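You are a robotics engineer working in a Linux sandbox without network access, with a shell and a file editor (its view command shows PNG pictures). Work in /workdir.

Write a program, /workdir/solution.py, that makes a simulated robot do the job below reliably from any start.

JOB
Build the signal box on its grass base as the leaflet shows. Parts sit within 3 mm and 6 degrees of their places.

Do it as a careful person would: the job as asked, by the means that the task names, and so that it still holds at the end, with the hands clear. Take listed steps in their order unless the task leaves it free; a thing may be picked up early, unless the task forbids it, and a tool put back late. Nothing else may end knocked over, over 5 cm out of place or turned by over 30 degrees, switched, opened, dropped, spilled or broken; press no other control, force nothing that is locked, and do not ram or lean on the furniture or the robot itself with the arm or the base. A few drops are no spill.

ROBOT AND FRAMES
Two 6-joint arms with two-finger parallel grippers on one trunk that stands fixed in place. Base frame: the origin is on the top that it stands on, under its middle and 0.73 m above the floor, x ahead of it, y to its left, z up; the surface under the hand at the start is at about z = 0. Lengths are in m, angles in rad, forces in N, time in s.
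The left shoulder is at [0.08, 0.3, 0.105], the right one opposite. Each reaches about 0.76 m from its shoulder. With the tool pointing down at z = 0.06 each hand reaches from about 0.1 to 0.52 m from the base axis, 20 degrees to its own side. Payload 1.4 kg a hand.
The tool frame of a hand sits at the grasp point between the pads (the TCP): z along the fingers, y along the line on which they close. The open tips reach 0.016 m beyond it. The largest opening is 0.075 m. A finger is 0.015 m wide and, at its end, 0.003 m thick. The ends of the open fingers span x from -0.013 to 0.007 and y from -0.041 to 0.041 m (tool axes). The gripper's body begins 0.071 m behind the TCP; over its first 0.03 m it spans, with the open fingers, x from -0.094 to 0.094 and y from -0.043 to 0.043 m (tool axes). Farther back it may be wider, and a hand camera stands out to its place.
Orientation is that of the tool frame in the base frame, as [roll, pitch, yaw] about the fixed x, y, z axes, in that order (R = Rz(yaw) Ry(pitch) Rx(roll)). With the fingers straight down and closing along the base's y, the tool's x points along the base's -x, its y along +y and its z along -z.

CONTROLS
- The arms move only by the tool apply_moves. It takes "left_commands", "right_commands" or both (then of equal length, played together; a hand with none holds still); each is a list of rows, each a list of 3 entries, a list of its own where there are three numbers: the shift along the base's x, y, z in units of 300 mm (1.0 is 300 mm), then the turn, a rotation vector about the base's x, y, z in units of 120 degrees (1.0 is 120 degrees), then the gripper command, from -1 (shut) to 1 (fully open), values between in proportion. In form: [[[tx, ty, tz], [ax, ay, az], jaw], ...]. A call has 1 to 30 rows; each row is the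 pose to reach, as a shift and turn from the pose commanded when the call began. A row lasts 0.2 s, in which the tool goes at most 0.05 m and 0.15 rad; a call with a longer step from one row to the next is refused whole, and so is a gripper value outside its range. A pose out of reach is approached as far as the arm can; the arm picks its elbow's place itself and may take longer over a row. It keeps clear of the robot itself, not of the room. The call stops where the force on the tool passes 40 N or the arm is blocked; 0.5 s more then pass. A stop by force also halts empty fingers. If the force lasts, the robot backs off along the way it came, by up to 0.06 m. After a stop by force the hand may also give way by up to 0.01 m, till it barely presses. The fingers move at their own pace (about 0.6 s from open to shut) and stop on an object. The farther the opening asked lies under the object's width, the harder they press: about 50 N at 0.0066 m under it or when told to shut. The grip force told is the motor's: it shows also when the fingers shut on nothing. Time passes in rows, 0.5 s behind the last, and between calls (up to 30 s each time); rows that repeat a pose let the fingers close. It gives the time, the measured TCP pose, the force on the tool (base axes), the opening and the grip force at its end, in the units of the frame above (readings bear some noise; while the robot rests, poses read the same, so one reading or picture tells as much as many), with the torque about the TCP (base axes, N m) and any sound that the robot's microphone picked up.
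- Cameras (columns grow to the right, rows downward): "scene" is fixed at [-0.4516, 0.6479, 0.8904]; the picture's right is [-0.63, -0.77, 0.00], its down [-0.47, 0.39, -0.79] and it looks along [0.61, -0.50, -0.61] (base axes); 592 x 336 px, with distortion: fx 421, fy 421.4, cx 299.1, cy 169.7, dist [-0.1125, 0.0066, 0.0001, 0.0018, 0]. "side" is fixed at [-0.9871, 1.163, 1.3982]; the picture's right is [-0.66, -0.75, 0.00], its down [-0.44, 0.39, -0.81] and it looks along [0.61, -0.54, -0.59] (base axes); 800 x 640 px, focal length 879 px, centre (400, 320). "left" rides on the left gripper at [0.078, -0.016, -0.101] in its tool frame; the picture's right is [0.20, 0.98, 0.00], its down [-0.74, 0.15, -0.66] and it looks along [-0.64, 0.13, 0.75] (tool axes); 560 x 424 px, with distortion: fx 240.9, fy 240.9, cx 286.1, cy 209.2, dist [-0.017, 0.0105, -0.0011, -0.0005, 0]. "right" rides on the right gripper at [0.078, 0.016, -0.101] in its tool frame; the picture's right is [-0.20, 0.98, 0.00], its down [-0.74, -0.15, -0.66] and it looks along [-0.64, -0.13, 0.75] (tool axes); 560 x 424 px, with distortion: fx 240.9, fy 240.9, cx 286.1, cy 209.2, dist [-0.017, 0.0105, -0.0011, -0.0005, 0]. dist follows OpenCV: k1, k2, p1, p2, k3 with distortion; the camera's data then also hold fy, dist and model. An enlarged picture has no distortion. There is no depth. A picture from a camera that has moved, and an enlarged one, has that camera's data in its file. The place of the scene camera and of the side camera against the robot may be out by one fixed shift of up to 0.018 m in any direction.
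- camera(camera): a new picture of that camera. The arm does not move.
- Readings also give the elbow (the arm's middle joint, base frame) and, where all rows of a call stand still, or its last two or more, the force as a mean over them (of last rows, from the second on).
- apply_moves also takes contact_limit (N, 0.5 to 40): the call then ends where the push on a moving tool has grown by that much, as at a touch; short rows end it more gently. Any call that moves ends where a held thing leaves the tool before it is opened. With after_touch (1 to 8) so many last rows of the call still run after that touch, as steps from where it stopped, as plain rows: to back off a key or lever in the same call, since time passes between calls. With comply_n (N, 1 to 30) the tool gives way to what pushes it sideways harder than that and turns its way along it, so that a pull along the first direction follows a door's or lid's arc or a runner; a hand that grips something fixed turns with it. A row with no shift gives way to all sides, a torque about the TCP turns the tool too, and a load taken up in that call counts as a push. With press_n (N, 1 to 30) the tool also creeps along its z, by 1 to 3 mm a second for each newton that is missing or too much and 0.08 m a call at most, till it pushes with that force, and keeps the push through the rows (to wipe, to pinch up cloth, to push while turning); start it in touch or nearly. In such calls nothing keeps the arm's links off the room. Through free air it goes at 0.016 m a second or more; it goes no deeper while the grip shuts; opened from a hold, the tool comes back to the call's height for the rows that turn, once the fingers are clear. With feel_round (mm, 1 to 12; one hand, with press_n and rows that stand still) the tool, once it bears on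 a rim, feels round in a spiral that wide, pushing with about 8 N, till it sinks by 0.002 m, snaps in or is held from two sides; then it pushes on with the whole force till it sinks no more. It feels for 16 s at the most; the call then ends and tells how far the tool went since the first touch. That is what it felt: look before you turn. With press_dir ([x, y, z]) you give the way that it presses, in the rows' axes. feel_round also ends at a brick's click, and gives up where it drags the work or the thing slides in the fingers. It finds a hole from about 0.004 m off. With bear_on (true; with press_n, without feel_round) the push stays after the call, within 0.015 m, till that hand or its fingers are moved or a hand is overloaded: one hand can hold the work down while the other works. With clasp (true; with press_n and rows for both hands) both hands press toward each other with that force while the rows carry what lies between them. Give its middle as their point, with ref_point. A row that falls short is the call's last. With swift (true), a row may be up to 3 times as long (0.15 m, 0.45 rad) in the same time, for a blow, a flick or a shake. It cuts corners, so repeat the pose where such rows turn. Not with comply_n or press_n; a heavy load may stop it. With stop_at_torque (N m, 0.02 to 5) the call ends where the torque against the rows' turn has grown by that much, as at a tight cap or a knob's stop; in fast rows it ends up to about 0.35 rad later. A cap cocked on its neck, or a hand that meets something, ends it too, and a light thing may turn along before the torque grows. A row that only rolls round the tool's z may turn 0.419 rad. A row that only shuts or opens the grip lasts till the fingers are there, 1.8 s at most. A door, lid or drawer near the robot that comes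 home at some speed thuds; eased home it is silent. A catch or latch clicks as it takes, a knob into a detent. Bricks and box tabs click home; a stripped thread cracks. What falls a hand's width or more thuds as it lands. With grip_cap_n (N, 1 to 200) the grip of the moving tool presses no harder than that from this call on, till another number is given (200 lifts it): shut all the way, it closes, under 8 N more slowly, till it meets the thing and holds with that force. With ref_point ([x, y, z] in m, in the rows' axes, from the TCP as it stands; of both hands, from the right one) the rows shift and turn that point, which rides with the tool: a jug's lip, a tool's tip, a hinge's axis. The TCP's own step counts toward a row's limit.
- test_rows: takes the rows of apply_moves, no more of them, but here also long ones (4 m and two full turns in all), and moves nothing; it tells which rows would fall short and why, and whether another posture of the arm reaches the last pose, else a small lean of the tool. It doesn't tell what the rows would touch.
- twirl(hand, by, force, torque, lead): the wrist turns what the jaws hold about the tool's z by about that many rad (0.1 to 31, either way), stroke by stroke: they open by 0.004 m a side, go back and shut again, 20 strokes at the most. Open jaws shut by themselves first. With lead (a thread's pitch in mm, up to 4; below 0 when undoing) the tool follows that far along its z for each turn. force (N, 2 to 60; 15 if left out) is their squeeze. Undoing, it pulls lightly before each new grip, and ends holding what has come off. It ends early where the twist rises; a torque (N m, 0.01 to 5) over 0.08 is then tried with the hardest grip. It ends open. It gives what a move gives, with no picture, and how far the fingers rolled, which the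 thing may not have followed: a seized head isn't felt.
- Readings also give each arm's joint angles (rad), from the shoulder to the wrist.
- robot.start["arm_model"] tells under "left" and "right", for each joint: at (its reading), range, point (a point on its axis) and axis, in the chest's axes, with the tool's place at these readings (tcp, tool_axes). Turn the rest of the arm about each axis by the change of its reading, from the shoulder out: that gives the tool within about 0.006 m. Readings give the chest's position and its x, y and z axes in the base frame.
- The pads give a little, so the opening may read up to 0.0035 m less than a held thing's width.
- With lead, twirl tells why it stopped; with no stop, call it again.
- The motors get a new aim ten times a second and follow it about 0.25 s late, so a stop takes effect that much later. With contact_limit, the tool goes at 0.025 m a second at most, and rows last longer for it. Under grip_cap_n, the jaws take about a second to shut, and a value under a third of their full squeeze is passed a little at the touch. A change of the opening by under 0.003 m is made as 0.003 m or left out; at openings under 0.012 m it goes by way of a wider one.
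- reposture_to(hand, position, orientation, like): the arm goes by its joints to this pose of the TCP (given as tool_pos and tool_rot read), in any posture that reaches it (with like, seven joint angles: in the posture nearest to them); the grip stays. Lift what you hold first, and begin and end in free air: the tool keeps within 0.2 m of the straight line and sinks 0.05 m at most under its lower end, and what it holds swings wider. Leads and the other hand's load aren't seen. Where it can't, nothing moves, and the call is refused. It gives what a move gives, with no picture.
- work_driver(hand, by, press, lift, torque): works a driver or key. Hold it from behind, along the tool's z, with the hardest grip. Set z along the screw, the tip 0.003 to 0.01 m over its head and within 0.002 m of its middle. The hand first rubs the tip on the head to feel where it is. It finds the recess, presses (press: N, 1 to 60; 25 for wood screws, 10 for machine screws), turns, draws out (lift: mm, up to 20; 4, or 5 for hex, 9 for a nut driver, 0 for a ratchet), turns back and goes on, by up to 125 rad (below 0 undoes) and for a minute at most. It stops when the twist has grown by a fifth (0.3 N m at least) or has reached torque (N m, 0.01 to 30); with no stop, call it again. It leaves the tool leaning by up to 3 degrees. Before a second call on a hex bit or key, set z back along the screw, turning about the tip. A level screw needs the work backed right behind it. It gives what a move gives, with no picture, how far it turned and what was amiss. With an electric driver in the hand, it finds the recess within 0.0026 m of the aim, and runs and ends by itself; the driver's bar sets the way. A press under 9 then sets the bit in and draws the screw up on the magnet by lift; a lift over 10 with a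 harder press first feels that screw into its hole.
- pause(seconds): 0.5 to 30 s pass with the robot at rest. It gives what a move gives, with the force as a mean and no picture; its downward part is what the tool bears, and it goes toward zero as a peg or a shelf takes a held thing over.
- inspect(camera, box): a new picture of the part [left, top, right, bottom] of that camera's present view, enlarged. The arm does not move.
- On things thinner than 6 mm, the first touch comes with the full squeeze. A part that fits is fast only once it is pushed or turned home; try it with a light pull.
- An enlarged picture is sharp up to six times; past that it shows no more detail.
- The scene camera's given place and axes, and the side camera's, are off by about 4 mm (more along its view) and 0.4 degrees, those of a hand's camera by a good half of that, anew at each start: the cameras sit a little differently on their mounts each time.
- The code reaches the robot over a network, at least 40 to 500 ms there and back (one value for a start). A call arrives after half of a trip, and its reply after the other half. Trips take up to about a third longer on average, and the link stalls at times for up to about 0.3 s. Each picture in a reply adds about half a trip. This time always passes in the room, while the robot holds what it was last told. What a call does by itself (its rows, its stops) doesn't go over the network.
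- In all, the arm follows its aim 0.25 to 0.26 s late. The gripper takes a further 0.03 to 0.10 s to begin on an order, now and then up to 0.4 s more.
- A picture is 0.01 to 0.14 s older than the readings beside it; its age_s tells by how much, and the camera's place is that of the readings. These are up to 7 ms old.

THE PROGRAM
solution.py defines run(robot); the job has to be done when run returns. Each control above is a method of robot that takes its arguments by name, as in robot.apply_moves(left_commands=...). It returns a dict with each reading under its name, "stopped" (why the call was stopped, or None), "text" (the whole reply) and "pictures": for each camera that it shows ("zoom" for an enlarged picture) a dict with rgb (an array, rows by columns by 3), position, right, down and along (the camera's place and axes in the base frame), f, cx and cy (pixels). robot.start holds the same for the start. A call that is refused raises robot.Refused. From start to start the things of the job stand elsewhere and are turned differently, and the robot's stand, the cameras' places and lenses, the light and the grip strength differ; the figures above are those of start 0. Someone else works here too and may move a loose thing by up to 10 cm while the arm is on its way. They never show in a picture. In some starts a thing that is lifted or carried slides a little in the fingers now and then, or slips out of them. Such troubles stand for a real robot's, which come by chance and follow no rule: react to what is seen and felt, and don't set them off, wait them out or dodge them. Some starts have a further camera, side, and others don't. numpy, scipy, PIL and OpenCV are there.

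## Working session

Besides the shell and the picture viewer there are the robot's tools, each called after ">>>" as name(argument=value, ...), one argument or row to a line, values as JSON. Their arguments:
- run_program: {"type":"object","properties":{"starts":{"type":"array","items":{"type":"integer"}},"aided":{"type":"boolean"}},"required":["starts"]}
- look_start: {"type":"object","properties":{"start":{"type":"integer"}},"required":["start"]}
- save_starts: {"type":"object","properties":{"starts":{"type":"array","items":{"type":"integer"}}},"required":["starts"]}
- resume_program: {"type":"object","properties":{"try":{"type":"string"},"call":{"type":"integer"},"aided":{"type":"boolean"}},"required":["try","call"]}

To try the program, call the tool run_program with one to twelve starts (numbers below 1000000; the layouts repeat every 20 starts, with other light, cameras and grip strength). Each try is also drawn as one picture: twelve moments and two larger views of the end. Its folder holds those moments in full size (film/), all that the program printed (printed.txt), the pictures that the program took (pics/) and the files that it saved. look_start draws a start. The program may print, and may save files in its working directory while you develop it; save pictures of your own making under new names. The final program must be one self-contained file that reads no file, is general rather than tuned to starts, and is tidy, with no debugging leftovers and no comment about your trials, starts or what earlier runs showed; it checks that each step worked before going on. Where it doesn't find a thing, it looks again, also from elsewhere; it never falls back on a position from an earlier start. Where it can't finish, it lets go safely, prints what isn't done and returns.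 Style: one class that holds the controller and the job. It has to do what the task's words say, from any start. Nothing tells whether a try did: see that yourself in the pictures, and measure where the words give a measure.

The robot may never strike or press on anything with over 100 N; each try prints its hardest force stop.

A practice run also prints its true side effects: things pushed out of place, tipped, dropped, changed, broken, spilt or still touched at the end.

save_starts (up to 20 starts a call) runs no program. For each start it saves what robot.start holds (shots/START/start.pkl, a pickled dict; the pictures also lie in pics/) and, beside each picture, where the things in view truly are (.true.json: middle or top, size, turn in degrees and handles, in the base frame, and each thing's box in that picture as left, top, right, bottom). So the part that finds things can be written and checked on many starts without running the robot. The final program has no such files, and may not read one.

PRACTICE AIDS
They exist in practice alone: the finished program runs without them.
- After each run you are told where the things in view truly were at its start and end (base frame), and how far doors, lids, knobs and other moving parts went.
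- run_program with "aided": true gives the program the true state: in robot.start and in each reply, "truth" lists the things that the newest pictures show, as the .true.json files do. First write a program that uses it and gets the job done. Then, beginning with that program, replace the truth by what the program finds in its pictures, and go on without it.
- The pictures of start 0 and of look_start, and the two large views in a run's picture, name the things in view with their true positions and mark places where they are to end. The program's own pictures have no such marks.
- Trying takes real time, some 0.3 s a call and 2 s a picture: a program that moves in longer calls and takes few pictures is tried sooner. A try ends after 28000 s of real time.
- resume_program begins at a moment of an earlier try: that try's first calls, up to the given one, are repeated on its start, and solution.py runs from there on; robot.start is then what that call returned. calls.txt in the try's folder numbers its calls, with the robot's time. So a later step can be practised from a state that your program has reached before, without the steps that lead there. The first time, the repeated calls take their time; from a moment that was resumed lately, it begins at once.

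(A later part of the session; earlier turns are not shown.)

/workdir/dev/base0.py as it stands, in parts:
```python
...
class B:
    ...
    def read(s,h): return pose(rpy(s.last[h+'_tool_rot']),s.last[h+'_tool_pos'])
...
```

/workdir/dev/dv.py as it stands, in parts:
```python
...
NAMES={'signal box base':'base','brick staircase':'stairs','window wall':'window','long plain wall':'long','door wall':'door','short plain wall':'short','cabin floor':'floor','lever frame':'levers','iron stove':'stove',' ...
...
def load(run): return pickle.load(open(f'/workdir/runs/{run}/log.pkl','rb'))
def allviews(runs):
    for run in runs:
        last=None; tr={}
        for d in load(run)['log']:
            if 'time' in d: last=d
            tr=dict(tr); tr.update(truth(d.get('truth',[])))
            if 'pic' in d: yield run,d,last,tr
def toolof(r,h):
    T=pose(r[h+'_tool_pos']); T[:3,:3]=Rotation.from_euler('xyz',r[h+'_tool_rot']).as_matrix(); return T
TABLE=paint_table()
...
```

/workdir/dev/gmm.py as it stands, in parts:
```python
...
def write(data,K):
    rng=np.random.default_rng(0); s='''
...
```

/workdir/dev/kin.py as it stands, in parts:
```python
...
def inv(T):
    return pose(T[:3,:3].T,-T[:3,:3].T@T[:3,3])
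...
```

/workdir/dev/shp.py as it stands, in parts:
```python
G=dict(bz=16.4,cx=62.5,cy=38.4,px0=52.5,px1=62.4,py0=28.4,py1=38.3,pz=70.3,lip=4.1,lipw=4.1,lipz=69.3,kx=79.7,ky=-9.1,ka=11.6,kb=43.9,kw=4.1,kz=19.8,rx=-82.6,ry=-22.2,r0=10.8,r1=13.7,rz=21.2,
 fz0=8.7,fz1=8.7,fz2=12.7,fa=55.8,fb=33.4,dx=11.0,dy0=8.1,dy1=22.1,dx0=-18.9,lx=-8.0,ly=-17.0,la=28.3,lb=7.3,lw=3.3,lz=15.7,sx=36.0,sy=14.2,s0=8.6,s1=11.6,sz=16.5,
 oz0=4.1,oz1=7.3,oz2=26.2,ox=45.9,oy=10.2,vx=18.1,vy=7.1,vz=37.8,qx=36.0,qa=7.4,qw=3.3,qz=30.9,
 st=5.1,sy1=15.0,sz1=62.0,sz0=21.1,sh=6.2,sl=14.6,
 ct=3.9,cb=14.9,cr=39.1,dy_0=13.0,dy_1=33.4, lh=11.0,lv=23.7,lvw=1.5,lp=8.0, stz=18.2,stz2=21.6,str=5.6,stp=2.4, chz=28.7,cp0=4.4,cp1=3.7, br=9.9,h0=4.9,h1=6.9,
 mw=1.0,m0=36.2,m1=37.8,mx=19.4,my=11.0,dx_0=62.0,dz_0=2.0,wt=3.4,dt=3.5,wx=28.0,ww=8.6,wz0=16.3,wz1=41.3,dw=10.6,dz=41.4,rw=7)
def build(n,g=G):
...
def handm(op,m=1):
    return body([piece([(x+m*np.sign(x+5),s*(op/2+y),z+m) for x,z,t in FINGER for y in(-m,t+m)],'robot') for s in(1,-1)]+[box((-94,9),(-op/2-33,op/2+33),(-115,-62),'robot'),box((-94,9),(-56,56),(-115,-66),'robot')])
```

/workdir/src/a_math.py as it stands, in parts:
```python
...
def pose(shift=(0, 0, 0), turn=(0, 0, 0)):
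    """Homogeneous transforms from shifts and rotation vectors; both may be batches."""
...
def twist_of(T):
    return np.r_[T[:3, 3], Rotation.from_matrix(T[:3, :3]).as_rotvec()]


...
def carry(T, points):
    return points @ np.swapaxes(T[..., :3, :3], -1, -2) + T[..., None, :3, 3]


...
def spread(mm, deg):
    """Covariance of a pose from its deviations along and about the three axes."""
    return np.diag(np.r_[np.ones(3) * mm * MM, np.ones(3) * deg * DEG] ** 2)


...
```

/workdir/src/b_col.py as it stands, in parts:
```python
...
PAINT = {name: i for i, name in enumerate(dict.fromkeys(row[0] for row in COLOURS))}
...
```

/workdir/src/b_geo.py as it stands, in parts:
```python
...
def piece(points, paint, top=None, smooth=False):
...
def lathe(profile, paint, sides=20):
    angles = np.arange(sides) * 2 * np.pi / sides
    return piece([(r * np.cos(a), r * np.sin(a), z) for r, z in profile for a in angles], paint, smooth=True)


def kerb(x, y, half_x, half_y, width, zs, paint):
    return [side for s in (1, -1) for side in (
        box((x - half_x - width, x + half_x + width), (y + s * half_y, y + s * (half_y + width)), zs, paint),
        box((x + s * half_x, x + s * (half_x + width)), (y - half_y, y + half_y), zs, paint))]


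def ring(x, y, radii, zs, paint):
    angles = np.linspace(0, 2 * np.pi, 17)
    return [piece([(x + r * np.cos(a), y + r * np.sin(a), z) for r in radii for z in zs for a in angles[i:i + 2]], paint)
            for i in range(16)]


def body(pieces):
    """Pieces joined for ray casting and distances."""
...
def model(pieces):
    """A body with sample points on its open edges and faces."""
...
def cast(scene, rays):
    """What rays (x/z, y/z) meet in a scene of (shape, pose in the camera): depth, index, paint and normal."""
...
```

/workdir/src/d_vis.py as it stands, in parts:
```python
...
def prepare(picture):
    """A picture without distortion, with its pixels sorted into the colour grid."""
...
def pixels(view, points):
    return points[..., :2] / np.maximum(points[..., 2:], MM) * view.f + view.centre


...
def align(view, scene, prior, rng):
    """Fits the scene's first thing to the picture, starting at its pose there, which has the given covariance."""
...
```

View /workdir/pics/a.png

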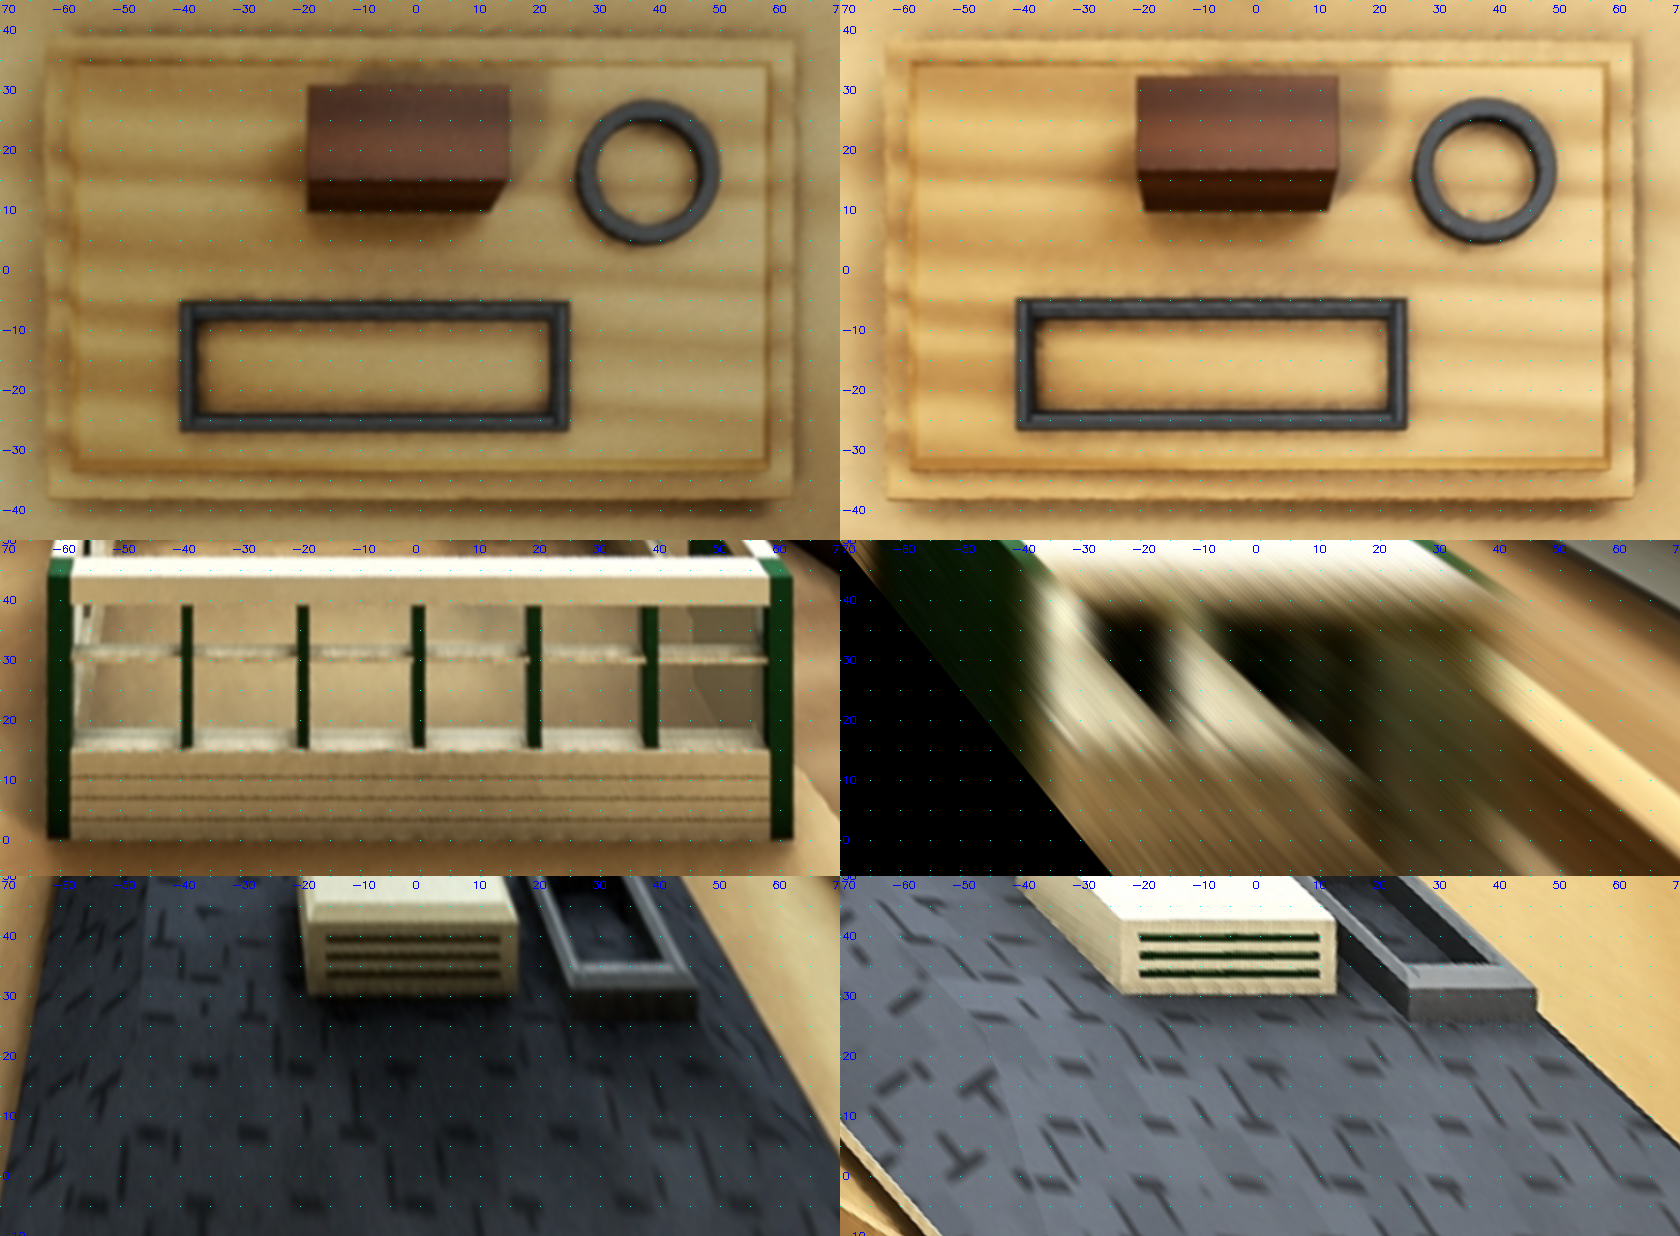

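```bash
cd /workdir/src; cat > c_parts.py <<'E'

# ---------------------------------------------------------------- the kit (mm; origin under the middle of each part)

def both(half):
    return -half, half


def corner_boxes(xs, ys, zs, paint, top=None):
    return [box(a * np.array(xs), b * np.array(ys), zs, paint, top) for a in (1, -1) for b in (1, -1)]


def pinch(middle, axis, width, cost=0.0):
    """Two faces that the pads can take, around a point of the part."""
    return SimpleNamespace(middle=np.array(middle) * MM, axis=np.array(axis, float), width=width * MM, cost=cost)


def pinches_round(heights, width, count):
    return [pinch((0, 0, z), (np.cos(a), np.sin(a), 0), width) for z in heights for a in np.arange(count) * np.pi / count]


def part(pieces, solid=None, pinches=(), place=None, entry=0, turns=1, lies=()):
    """A part's looks and, where simpler, its solid; its place on the base and the height above it at which it
    enters; in how many turns about its upright it is the same; and the sides that it can fall on."""
    thing = model(pieces)
    thing.solid, thing.pinches, thing.place, thing.entry = body(solid or pieces), pinches, place, entry * MM
    thing.turns = pose(turn=np.outer(np.arange(turns), (0, 0, 2 * np.pi / turns)))
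    thing.round = turns > 4
    thing.rests = pose(turn=np.array([(0, 0, 0), *lies]) * DEG)
    return thing


def wall(half, place, openings=()):
    slab = [box(both(half), both(2.5), (0, 54), "brick", "red")]
    trim = [decal for x, w, z0, z1, paint in openings for decal in (
        box((x - w, x + w), both(2.6), (z0, z1), "cream"),
        box((x - w + 1.5, x + w - 1.5), both(2.7), (z0 + 1.5 * (z0 > 0), z1 - 3.4), paint))]
    faces = [pinch((x, 0, z), (0, 1, 0), 5, abs(x) / 20) for x in (-12, 0, 12) for z in (36, 44)]
    return part(slab + trim, slab, faces, place, entry=54, turns=2, lies=[(90, 0, 0)])


def make_kit():
    X, Y = (1, 0, 0), (0, 1, 0)
    sides = [(90, 0, 0), (-90, 0, 0)]
    kit = {}

    slab = [box(both(102), both(66), (0, 16.2), "earth", "grass")]
    posts = [p for xs, ys, z in (((52.5, 62.4), (28.4, 38.3), 70), ((48.5, 52.5), (24.4, 28.4), 69.2),
                                 ((58.4, 62.4), (24.4, 28.4), 69.2), ((48.5, 52.5), (34.3, 38.3), 69.2))
             for p in corner_boxes(xs, ys, (16, z), "brick", "red")]
    kit["base"] = part(slab + posts + [box(both(62.4), both(38.3), (15, 16.3), "stone")]
                       + kerb(79.7, -9, 11.7, 43.8, 4, (16, 19.8), "stone") + ring(-82.6, -22.2, (10.8, 13.7), (16, 21), "stone"),
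                       slab + corner_boxes((48.5, 62.4), (24.4, 38.3), (16, 70), "brick")
                       + [box((64, 95.5), (-57, 39), (16, 20), "stone"), box((-96, -69), (-36, -8.5), (16, 21), "stone")])

    barrel = [lathe([(9.7, 0), (9.7, 26)], "barrel")]
    kit["butt"] = part(barrel + [lathe([(9.9, z), (9.9, z + 2)], "black") for z in (5, 19)], barrel,
                       pinches_round((13, 17), 19.4, 12), at(-82.6, -22.2, 16), entry=5, turns=24, lies=sides[:1])

    parapet = [piece([(x, y, z) for x in (6, 11) for y, z in ((-43, 0), (43, 0), (43, 78), (15, 78), (-43, 21))], "brick", "stone")]
    steps = [box((-11, 6), (-43 + 6.4 * i, -43 + 6.4 * (i + 1) if i < 9 else 43), (0, 6.2 * (i + 1)), "brick", "stone") for i in range(10)]
    flight = [piece([(x, y, z) for x in (-11, 6) for y, z in ((-43, 0), (43, 0), (43, 62), (14.6, 62), (-43, 6.2))], "brick")]
    kit["stairs"] = part(parapet + steps, parapet + flight,
                         [pinch((0, y, z), X, 22) for y, z in ((8, 38), (16, 46), (24, 46))] + [pinch((8.5, y, 70), X, 5, 1) for y in (20, 28)],
                         at(79.7, -9, 16), entry=5, lies=[(0, 90, 0), (0, -90, 0), (-90, 0, 0)])

    kit["short wall"] = wall(27.5, at(55.45, 0, 16, 90))
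    kit["long wall"] = wall(51.5, at(0, 31.35, 16))
    kit["door wall"] = wall(27.5, at(-55.45, 0, 16, 90), [(0, 10.6, 0, 41.4, "green")])
    kit["window wall"] = wall(51.5, at(0, -31.35, 16), [(x, 8.6, 16.3, 41.3, "black") for x in (-28, 0, 28)])

    deck = [box(both(47), both(23), (0, 5), "board"), box(both(62), both(38), (5, 8.8), "board"),
            box(both(56), both(33), (8.8, 12.8), "board"), box((-19, 11), (8, 22), (12.8, 33), "desk")]
    kit["floor"] = part(deck + kerb(-8, -17, 28.4, 7.4, 3.2, (12.8, 15.8), "slate") + ring(36, 14.1, (8.6, 11.6), (12.8, 16.5), "slate"),
                        deck + [box((-40, 24), (-28, -6), (12, 16), "slate"), box((24.5, 47.5), (2.5, 25.5), (12, 17), "slate")],
                        [pinch((-4, 15, 26), Y, 14), pinch((-4, 15, 26), X, 30, 0.5)], at(0, 0, 65), entry=5)

    kit["stove"] = part([lathe([(7.5, 0), (7.5, 18.2), (5.6, 21.8)], "black"), lathe([(2.4, 21.8), (2.4, 33)], "black", 12)], None,
                        pinches_round((12,), 15, 12), at(36, 14.1, 78), entry=4, turns=24, lies=sides[:1])

    frame_ = [box(both(28), both(7), (0, 11), "black")]
    levers = [box((8 * i - 25.5, 8 * i - 22.5), both(1.5), (11, 23.7), paint)
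              for i, paint in enumerate(("yellow", "red", "blue", "cream", "blue", "red", "yellow"))]
    kit["levers"] = part(frame_ + levers, frame_ + [box(both(25.5), both(1.5), (11, 30), "black")],
                         [pinch((0, 0, 9), Y, 14)], at(-8, -17, 78), entry=4, turns=2, lies=sides[:1])

    bars = [box((x - 1, x + 1), (s * 36.2, s * 37.8), (15, 39), "green") for x in np.arange(-2, 3) * 19.4 for s in (1, -1)]
    kit["cabin"] = part(kerb(0, 0, 58, 34, 4, (0, 15), "cream") + kerb(0, 0, 58, 34, 4, (39, 44), "cream") + bars
                        + corner_boxes((57.9, 62.2), (33.9, 38.2), (0, 44.1), "green") + corner_boxes((60.2, 61.8), (10, 12), (15, 39), "green")
                        + [box((61, 62.3), (13, 33.4), (2, 39), "green")], kerb(0, 0, 58, 34, 4, (0, 44), "cream"),
                        [pinch((x, s * 36, 38), Y, 4, abs(x) / 20) for s in (1, -1) for x in (-15, 0, 15)]
                        + [pinch((s * 60, 0, 38), X, 4, 1.5) for s in (1, -1)], at(0, 0, 74), entry=4, lies=sides)

    hip = piece([(x, y, z) for a, b, z in ((68, 44, 7.2), (46, 10.2, 26.1)) for x in both(a) for y in both(b)], "slate")
    kit["roof"] = part([box(both(57), both(33), (0, 4), "cream"), box(both(68), both(44), (4, 7.2), "cream"), hip,
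                        box(both(18), both(7), (26, 38.2), "cream")] + kerb(36, 0, 7.5, 7.5, 3.2, (25, 31), "slate"), None,
                       [pinch((0, 0, 33), Y, 14)], at(0, 0, 114), entry=4)

    kit["chimney"] = part([box(both(7), both(7), (0, 28.5), "brick", "red"), lathe([(4.4, 28.5), (3.8, 38)], "clay", 12)], None,
                          pinches_round((15, 21), 14, 2), at(36, 0, 140), entry=6, turns=4, lies=sides[:1])
    return kit


def make_board():
    return part([box(both(155), both(125), (0, 8), "board"), box((148, 155), both(125), (8, 26), "wood", "board")])

E
cd ../dev; cat > col2.py <<'E'
from dv import *
exec(open('../src/c_parts.py').read()); import gmm
K=make_kit(); M={n:K.get(n,K.get(n+' wall')) for n in NAMES.values()}; G['fz0']=5; M['wboard']=M['rboard']=model(build('wboard')); HM=handm(75,3)
rng=np.random.default_rng(0); data={n:[] for n in PAINT}; qs={}
for o in pickle.load(open('zfit.pkl','rb')):
    if o['q']<.55: continue
    v=SimpleNamespace(**o['v'],image=o['rgb'].astype('f4'),table=TABLE); n=o['n']; names=[n]+[k for k in o['tr'] if k!=n]
    sc=[(M[k],o['tr'][k]) for k in names]+([(HM,o['tool'])] if o['tool'] is not None else [])
    f=align(v,sc,spread(1.5,1),rng); sc[0]=(M[n],f.pose); qs.setdefault(n,[]).append(f.quality)
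    W,H=v.size; u,w=np.meshgrid(np.arange(0,W,2),np.arange(0,H,2)); rays=(np.c_[u.ravel(),w.ravel()]-v.centre)/v.f
    dep,who,paint,_=[np.concatenate(x).reshape(u.shape+(-1,)).squeeze() for x in zip(*[cast(sc,rays[i:i+20000]) for i in range(0,len(rays),20000)])]
    p8=paint.astype('u1'); er=lambda k:cv2.erode(p8,np.ones((k,k),'u1'))==cv2.dilate(p8,np.ones((k,k),'u1'))
    c=pixels(v,carry(f.pose,M[n].box)); near=(u>c[:,0].min()-40)&(u<c[:,0].max()+40)&(w>c[:,1].min()-40)&(w<c[:,1].max()+40)
    for nm,p in PAINT.items():
        m=(paint==p)&(((who==0)&er(3)) if nm not in('wood','board','robot') else er(9)&(near|(nm=='robot')))
        y,x=np.nonzero(m)
        if len(y): i=rng.choice(len(y),min(len(y),150),False); data[nm].append(v.image[2*y[i],2*x[i]])
data={n:np.concatenate(d) for n,d in data.items()}; pickle.dump(data,open('col2.pkl','wb')); gmm.write(data,gmm.K); print({n:round(float(np.mean(q)),2) for n,q in qs.items()})
E
sed -i 's/fz0=8.7/fz0=5/' shp.py; export OMP_NUM_THREADS=1; python col2.py 2>&1 | tail -5; cat ../src/b_col.py;  python col2.py 2>&1 | tail -1
```

```text
{'base': 0.9, 'door': 0.87, 'window': 0.91, 'floor': 0.97, 'levers': 0.71, 'stove': 0.92, 'cabin': 0.77, 'stairs': 0.92, 'roof': 0.95, 'chimney': 0.77, 'butt': 0.74, 'long': 0.85, 'short': 0.84}

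# ---------------------------------------------------------------- paints

# A colour is (log red/green, log green/blue, mean log level). Each row is one cluster of a paint: its share,
# its middle, how the first two drift with the level and the second with the first, and the three deviations.
COLOURS = (
    ("wood", 0.20, (0.17, 0.36, 4.63), (-0.17, -0.32, 1.29), (0.125, 0.118, 0.57)),
    ("wood", 0.80, (0.20, 0.37, 4.94), (-0.12, -0.11, 0.75), (0.047, 0.049, 0.26)),
    ("board", 0.06, (0.30, 0.52, 4.30), (-0.17, -0.31, 1.71), (0.086, 0.085, 0.50)),
    ("board", 0.94, (0.15, 0.35, 5.14), (-0.15, -0.19, 0.82), (0.051, 0.053, 0.22)),
    ("grass", 1.00, (-0.21, 0.78, 4.52), (0.06, -0.10, -0.01), (0.049, 0.056, 0.29)),
    ("green", 0.28, (-0.41, 0.83, 2.98), (0.14, 0.20, -0.27), (0.213, 0.114, 0.28)),
    ("green", 0.72, (-0.33, 0.73, 3.77), (0.41, -0.34, 0.04), (0.271, 0.100, 0.50)),
    ("brick", 0.19, (0.90, 0.32, 2.84), (0.76, 0.45, 0.17), (0.236, 0.101, 0.35)),
    ("brick", 0.33, (1.00, 0.60, 3.71), (-0.19, -0.14, 0.22), (0.097, 0.098, 0.34)),
    ("brick", 0.47, (0.53, 0.43, 4.10), (-0.24, -0.14, 0.39), (0.119, 0.086, 0.49)),
    ("red", 0.17, (1.66, 0.35, 3.44), (-0.77, 0.21, -0.12), (0.313, 0.174, 0.38)),
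    ("red", 0.83, (0.83, 0.45, 4.58), (-0.28, -0.12, 0.26), (0.072, 0.044, 0.26)),
    ("stone", 0.12, (0.08, 0.19, 4.53), (0.00, -0.04, 0.50), (0.042, 0.048, 0.33)),
    ("stone", 0.88, (0.03, 0.10, 5.17), (-0.01, -0.05, 0.30), (0.036, 0.038, 0.22)),
    ("cream", 0.37, (0.18, 0.39, 4.64), (-0.02, -0.09, 1.33), (0.078, 0.083, 0.32)),
    ("cream", 0.63, (0.05, 0.16, 5.29), (-0.13, -0.31, 1.18), (0.044, 0.064, 0.25)),
    ("slate", 0.05, (0.15, 0.20, 3.07), (-0.14, -0.07, 1.08), (0.112, 0.104, 0.31)),
    ("slate", 0.95, (-0.04, -0.05, 4.39), (-0.01, -0.01, 0.59), (0.041, 0.045, 0.32)),
    ("black", 0.51, (0.26, 0.37, 3.12), (-0.03, 0.21, 0.83), (0.077, 0.112, 0.43)),
    ("black", 0.49, (0.05, 0.11, 3.78), (0.04, 0.08, 1.49), (0.089, 0.092, 0.41)),
    ("earth", 1.00, (0.48, 0.50, 3.03), (0.02, 0.41, 0.44), (0.085, 0.104, 0.37)),
    ("desk", 0.41, (0.72, 0.74, 3.22), (-0.27, 0.36, -0.55), (0.069, 0.112, 0.28)),
    ("desk", 0.59, (0.37, 0.26, 4.54), (-0.07, -0.06, 0.68), (0.056, 0.045, 0.21)),
    ("barrel", 0.33, (0.67, 0.71, 3.25), (-0.13, 0.50, 0.21), (0.079, 0.126, 0.34)),
    ("barrel", 0.67, (0.35, 0.38, 4.59), (-0.15, -0.27, 1.46), (0.069, 0.065, 0.29)),
    ("clay", 1.00, (0.58, 0.76, 4.40), (-0.26, -0.23, 0.62), (0.083, 0.085, 0.48)),
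    ("yellow", 1.00, (0.34, 1.81, 4.21), (-0.18, -0.63, 1.93), (0.060, 0.416, 0.36)),
    ("blue", 1.00, (-0.42, -0.60, 3.80), (0.24, 0.29, 0.66), (0.206, 0.084, 0.47)),
    ("robot", 1.00, (0.19, 0.34, 4.17), (-0.04, -0.01, 1.23), (0.081, 0.084, 0.82)),
)
PAINT = {name: i for i, name in enumerate(dict.fromkeys(row[0] for row in COLOURS))}
GRID_START, GRID_STEP, GRID_SIZE = np.float32([-1.2, -1.2, 2.1]), np.float32([0.03, 0.04, 0.09]), (98, 82, 40)

{'base': 0.92, 'door': 0.87, 'window': 0.9, 'floor': 0.96, 'levers': 0.87, 'stove': 0.92, 'cabin': 0.76, 'stairs': 0.93, 'roof': 0.95, 'chimney': 0.8, 'butt': 0.76, 'long': 0.83, 'short': 0.84}
```

```bash
cd /workdir/dev; python - <<'E'
from dv import *
k=0
for run,d,last,tr in allviews(['009_start8']):
    v=prepare(d['pic']); D=inv(toolof(last,d['cam']))@v.told
    if k<3: print(d['name'],twist_of(D)*1000,v.f,v.centre,d['box'],{a:b for a,b in d['pic'].items() if a in('age_s',)})
    k+=1
E
grep -E "chimney|leaflet|roof board" ../lst.txt | awk '{for(i=1;i<=NF;i++) if($i ~ /^\[/){printf "%s %s%s ", $(i-1),$i,$(i+1); break}; if($0 ~ /roof board/) print ""}' | awk '$0 ~ /chimney \[0\.(4[5-9]|5)/'; grep -h '"text"' -r ../runs/009_start8/ 2>/dev/null | head -2; sed -n 1,3p ../runs/009_start8/calls.txt | cut -c1-300
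```

```text
wide [  78.25  -16.55 -100.67 -599.16 -491.83 1302.6 ] 240.9 [285.6 208.7] None {'age_s': 0.026}
close signal box base [  78.25  -16.55 -100.67 -599.24 -491.9  1302.54] 1422.7 [466.4 272.6] [np.float64(208.31252018666524), np.float64(163.80023641310456), np.float64(301.6458535199986), np.float64(234.4669030797712)] {'age_s': 0.041}
close signal box base [  78.25  -16.55 -100.67 -599.24 -491.9  1302.54] 1425.1 [903.1 691. ] [np.float64(134.94485249355287), np.float64(93.08686592786819), np.float64(228.27818582688622), np.float64(163.75353259453487)] {'age_s': 0.046}
chimney [0.45,-0.269, board [0.284,-0.165, 
chimney [0.501,-0.183, leaflet [0.619,0.127, board [0.334,-0.115, 
chimney [0.495,-0.289, leaflet [0.61,0.086, board [0.331,-0.231, 
chimney [0.451,-0.207, board [0.33,-0.157, 
1 1.8 s apply_moves
2 3.7 s apply_moves
3 10.6 s apply_moves
```

```bash
cd /workdir; ls; ls src dev runs; wc -l src/*; cat src/a_math.py; cat src/b_geo.py
```

```text
dev
lst.py
lst.txt
pics
runs
shots
solution.py
src
start0
dev:
base0.py
cal1.py
camfit.py
cf1.pkl
cf1.txt
cf2.pkl
cf2.txt
col1.npy
col1.py
col2.pkl
col2.py
dv.py
e1.py
e2.py
e3.py
e4.py
e5.py
e6.py
feas.py
geo.py
gmm.py
kin.py
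mont.py
p1.txt
p2.txt
parts.py
pf2.py
pf3.py
pf4.py
pf_base.pkl
pf_butt.pkl
pf_cabin.pkl
pf_chimney.pkl
pf_floor.pkl
pf_levers.pkl
pf_roof.pkl
pf_stairs.pkl
pf_stove.pkl
pfit.py
rect.py
shp.py
t1.py
t2.py
t3.py
t4.py
t5.py
t6.py
t7.py
t8.py
t9.py
upd.py
zfit.pkl

runs:
002_start1
003_start1
004_start10
005_start16
005_start3
005_start7
005_start8
006_start7
006_start8
007_start8
008_start100
008_start105
008_start106
008_start111
008_start113
009_start8

src:
a_math.py
b_col.py
b_geo.py
c_parts.py
d_vis.py
   75 src/a_math.py
   39 src/b_col.py
  111 src/b_geo.py
  105 src/c_parts.py
  149 src/d_vis.py
  479 total
from types import SimpleNamespace

import cv2
import numpy as np
from scipy.spatial import ConvexHull
from scipy.spatial.transform import Rotation

MM, DEG = 0.001, np.pi / 180
HANDS = ("left", "right")
DOWN = np.diag([-1.0, 1.0, -1.0, 1.0])


# ---------------------------------------------------------------- poses

def pose(shift=(0, 0, 0), turn=(0, 0, 0)):
    """Homogeneous transforms from shifts and rotation vectors; both may be batches."""
    shift, turn = np.broadcast_arrays(np.asarray(shift, float), np.asarray(turn, float))
    T = np.zeros(shift.shape[:-1] + (4, 4))
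    T[..., :3, :3] = Rotation.from_rotvec(turn.reshape(-1, 3).copy()).as_matrix().reshape(T.shape[:-2] + (3, 3))
    T[..., :3, 3], T[..., 3, 3] = shift, 1
    return T


def at(x=0, y=0, z=0, yaw=0):
    """A level pose from millimetres and degrees."""
    return pose(np.array([x, y, z]) * MM, (0, 0, yaw * DEG))


def nudge(twist):
    return pose(twist[..., :3], twist[..., 3:])


def twist_of(T):
    return np.r_[T[:3, 3], Rotation.from_matrix(T[:3, :3]).as_rotvec()]


def inv(T):
    return np.linalg.inv(T)


def carry(T, points):
    return points @ np.swapaxes(T[..., :3, :3], -1, -2) + T[..., None, :3, 3]


def raised(T, height):
    return pose((0, 0, height)) @ T


def adjoint(T):
    A = np.zeros((6, 6))
    A[:3, :3] = A[3:, 3:] = T[:3, :3]
    A[:3, 3:] = np.cross(T[:3, 3], T[:3, :3], axisb=0, axisc=0)
    return A


def spread(mm, deg):
    """Covariance of a pose from its deviations along and about the three axes."""
    return np.diag(np.r_[np.ones(3) * mm * MM, np.ones(3) * deg * DEG] ** 2)


def about(T, covariance):
    """A covariance given in the frame T, seen from the frame that T is given in."""
    return adjoint(T) @ covariance @ adjoint(T).T


def frame(position, x, y, z):
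    u, _, v = np.linalg.svd(np.c_[x, y, z])
    T = pose(position)
    T[:3, :3] = u @ v
    return T


def norm(vectors):
    return np.linalg.norm(vectors, axis=-1)


# ---------------------------------------------------------------- shapes, as unions of convex pieces (mm)

def piece(points, paint, top=None, smooth=False):
    points = np.array(points, float) * MM
    hull = ConvexHull(points)
    first = (hull.equations[:, :3] @ hull.equations[:, :3].T > 1 - 1e-7).argmax(1)
    kept, face = np.unique(first, return_inverse=True)
    edges = [(*sorted(np.delete(corners, k)), face[i], face[j]) for i, corners in enumerate(hull.simplices)
             for k, j in enumerate(hull.neighbors[i]) if j > i and face[i] != face[j]]
    planes = hull.equations[kept]
    paints = np.where(planes[:, 2] > 0.5, PAINT[top or paint], PAINT[paint])
    return SimpleNamespace(points=points, planes=planes, paints=paints, edges=sorted(edges), smooth=smooth,
                           facets=hull.simplices, face=face)


def box(xs, ys, zs, paint, top=None):
    return piece([(x, y, z) for x in xs for y in ys for z in zs], paint, top)


def lathe(profile, paint, sides=20):
    angles = np.arange(sides) * 2 * np.pi / sides
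    return piece([(r * np.cos(a), r * np.sin(a), z) for r, z in profile for a in angles], paint, smooth=True)


def kerb(x, y, half_x, half_y, width, zs, paint):
    return [side for s in (1, -1) for side in (
        box((x - half_x - width, x + half_x + width), (y + s * half_y, y + s * (half_y + width)), zs, paint),
        box((x + s * half_x, x + s * (half_x + width)), (y - half_y, y + half_y), zs, paint))]


def ring(x, y, radii, zs, paint):
    angles = np.linspace(0, 2 * np.pi, 17)
    return [piece([(x + r * np.cos(a), y + r * np.sin(a), z) for r in radii for z in zs for a in angles[i:i + 2]], paint)
            for i in range(16)]


def body(pieces):
    """Pieces joined for ray casting and distances."""
    most = max(len(p.planes) for p in pieces)
    planes = np.array([np.pad(p.planes, ((0, most - len(p.planes)), (0, 0)), "edge") for p in pieces])
    paints = np.array([np.pad(p.paints, (0, most - len(p.paints)), "edge") for p in pieces])
    bounds = np.array([(p.points.min(0), p.points.max(0)) for p in pieces])
    corners = np.array([[(x, y, z) for x in b[:, 0] for y in b[:, 1] for z in b[:, 2]] for b in bounds])
    low, high = bounds[:, 0].min(0), bounds[:, 1].max(0)
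    box_corners = np.array([(x, y, z) for x in (low[0], high[0]) for y in (low[1], high[1]) for z in (low[2], high[2])])
    return SimpleNamespace(planes=planes, paints=paints, corners=corners, box=box_corners,
                           middle=(low + high) / 2, half=(high - low) / 2)


def distance(shape, points):
    """Distance of points from a shape, below zero inside it."""
    planes = shape.planes.astype("f4").transpose(1, 0, 2)
    heights = planes.reshape(-1, 4) @ np.c_[points, np.ones(len(points))].astype("f4").T
    return heights.reshape(planes.shape[:2] + (len(points),)).max(0).min(0)


def model(pieces):
    """A body with sample points on its open edges and faces."""
    shape = body(pieces)
    step = np.clip(norm(shape.half) / 50, 1 * MM, 4 * MM)
    rng = np.random.default_rng(0)
    edges, facets = [], []
    for p in pieces:
        for a, b, f, g in p.edges:
            along, sides = p.points[b] - p.points[a], p.planes[[f, g], :3]
            count = round(norm(along) / step)
            edges += [(p.points[a] + along * (i + 0.5) / count, along / norm(along), sides,
                       p.smooth and sides[0] @ sides[1] > 0.8) for i in range(count)]
        facets += [(p.points[corners], p.planes[f, :3], p.paints[f]) for corners, f in zip(p.facets, p.face)]
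    points, directions, sides, smooth = map(np.array, zip(*edges))
    bare = distance(shape, points + 0.05 * MM * sides.sum(1)) > 0.01 * MM
    shape.edge = SimpleNamespace(points=points[bare], directions=directions[bare], sides=sides[bare],
                                 smooth=smooth[bare], step=step, phase=np.cumsum(bare)[bare] * 0.618034 % 1)
    corners, normals, paints = map(np.array, zip(*facets))
    areas = norm(np.cross(corners[:, 1] - corners[:, 0], corners[:, 2] - corners[:, 0])) / 2
    picks = rng.choice(len(areas), 3000, p=areas / areas.sum())
    points = np.einsum("ij,ijk->ik", rng.dirichlet((1, 1, 1), len(picks)), corners[picks])
    bare = distance(shape, points + 0.05 * MM * normals[picks]) > 0.01 * MM
    shape.skin = SimpleNamespace(points=points[bare], normals=normals[picks][bare], paints=paints[picks][bare],
                                 area=areas.sum() / len(picks))
    return shape


def cast(scene, rays):
    """What rays (x/z, y/z) meet in a scene of (shape, pose in the camera): depth, index, paint and normal."""
    depth, index = np.full(len(rays), np.inf), np.full(len(rays), -1)
    paint, normal = np.full(len(rays), PAINT["wood"]), np.zeros((len(rays), 3))
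    directions = np.c_[rays, np.ones(len(rays))]
    for k, (shape, T) in enumerate(scene):
        corners = carry(T, shape.corners)
        if corners[..., 2].max() < 5 * MM:
            continue
        flat = corners[..., :2] / np.maximum(corners[..., 2:], 2 * MM)
        low, high = flat.min(1), flat.max(1)
        near = np.flatnonzero(((rays > low.min(0)) & (rays < high.max(0))).all(1))
        u, v = rays[near, :1], rays[near, 1:]
        ray, part = np.nonzero((u > low[:, 0]) & (u < high[:, 0]) & (v > low[:, 1]) & (v < high[:, 1]))
        if not len(ray):
            continue
        ray, normals = near[ray], shape.planes[..., :3] @ T[:3, :3].T
        slope = np.einsum("ipk,ik->ip", normals[part], directions[ray]) + 1e-12
        reach = (normals @ T[:3, 3] - shape.planes[..., 3])[part] / slope
        entries = np.where(slope < 0, reach, 0)
        entry, face = entries.max(1), entries.argmax(1)
        hits = np.flatnonzero((entry > 3 * MM) & (entry < depth[ray]) & (entry < np.where(slope > 0, reach, np.inf).min(1)))
        hits = hits[np.argsort(-entry[hits])]
        ray, part, face = ray[hits], part[hits], face[hits]
        depth[ray], index[ray], paint[ray], normal[ray] = entry[hits], k, shape.paints[part, face], normals[part, face]
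    return depth, index, paint, normal
```

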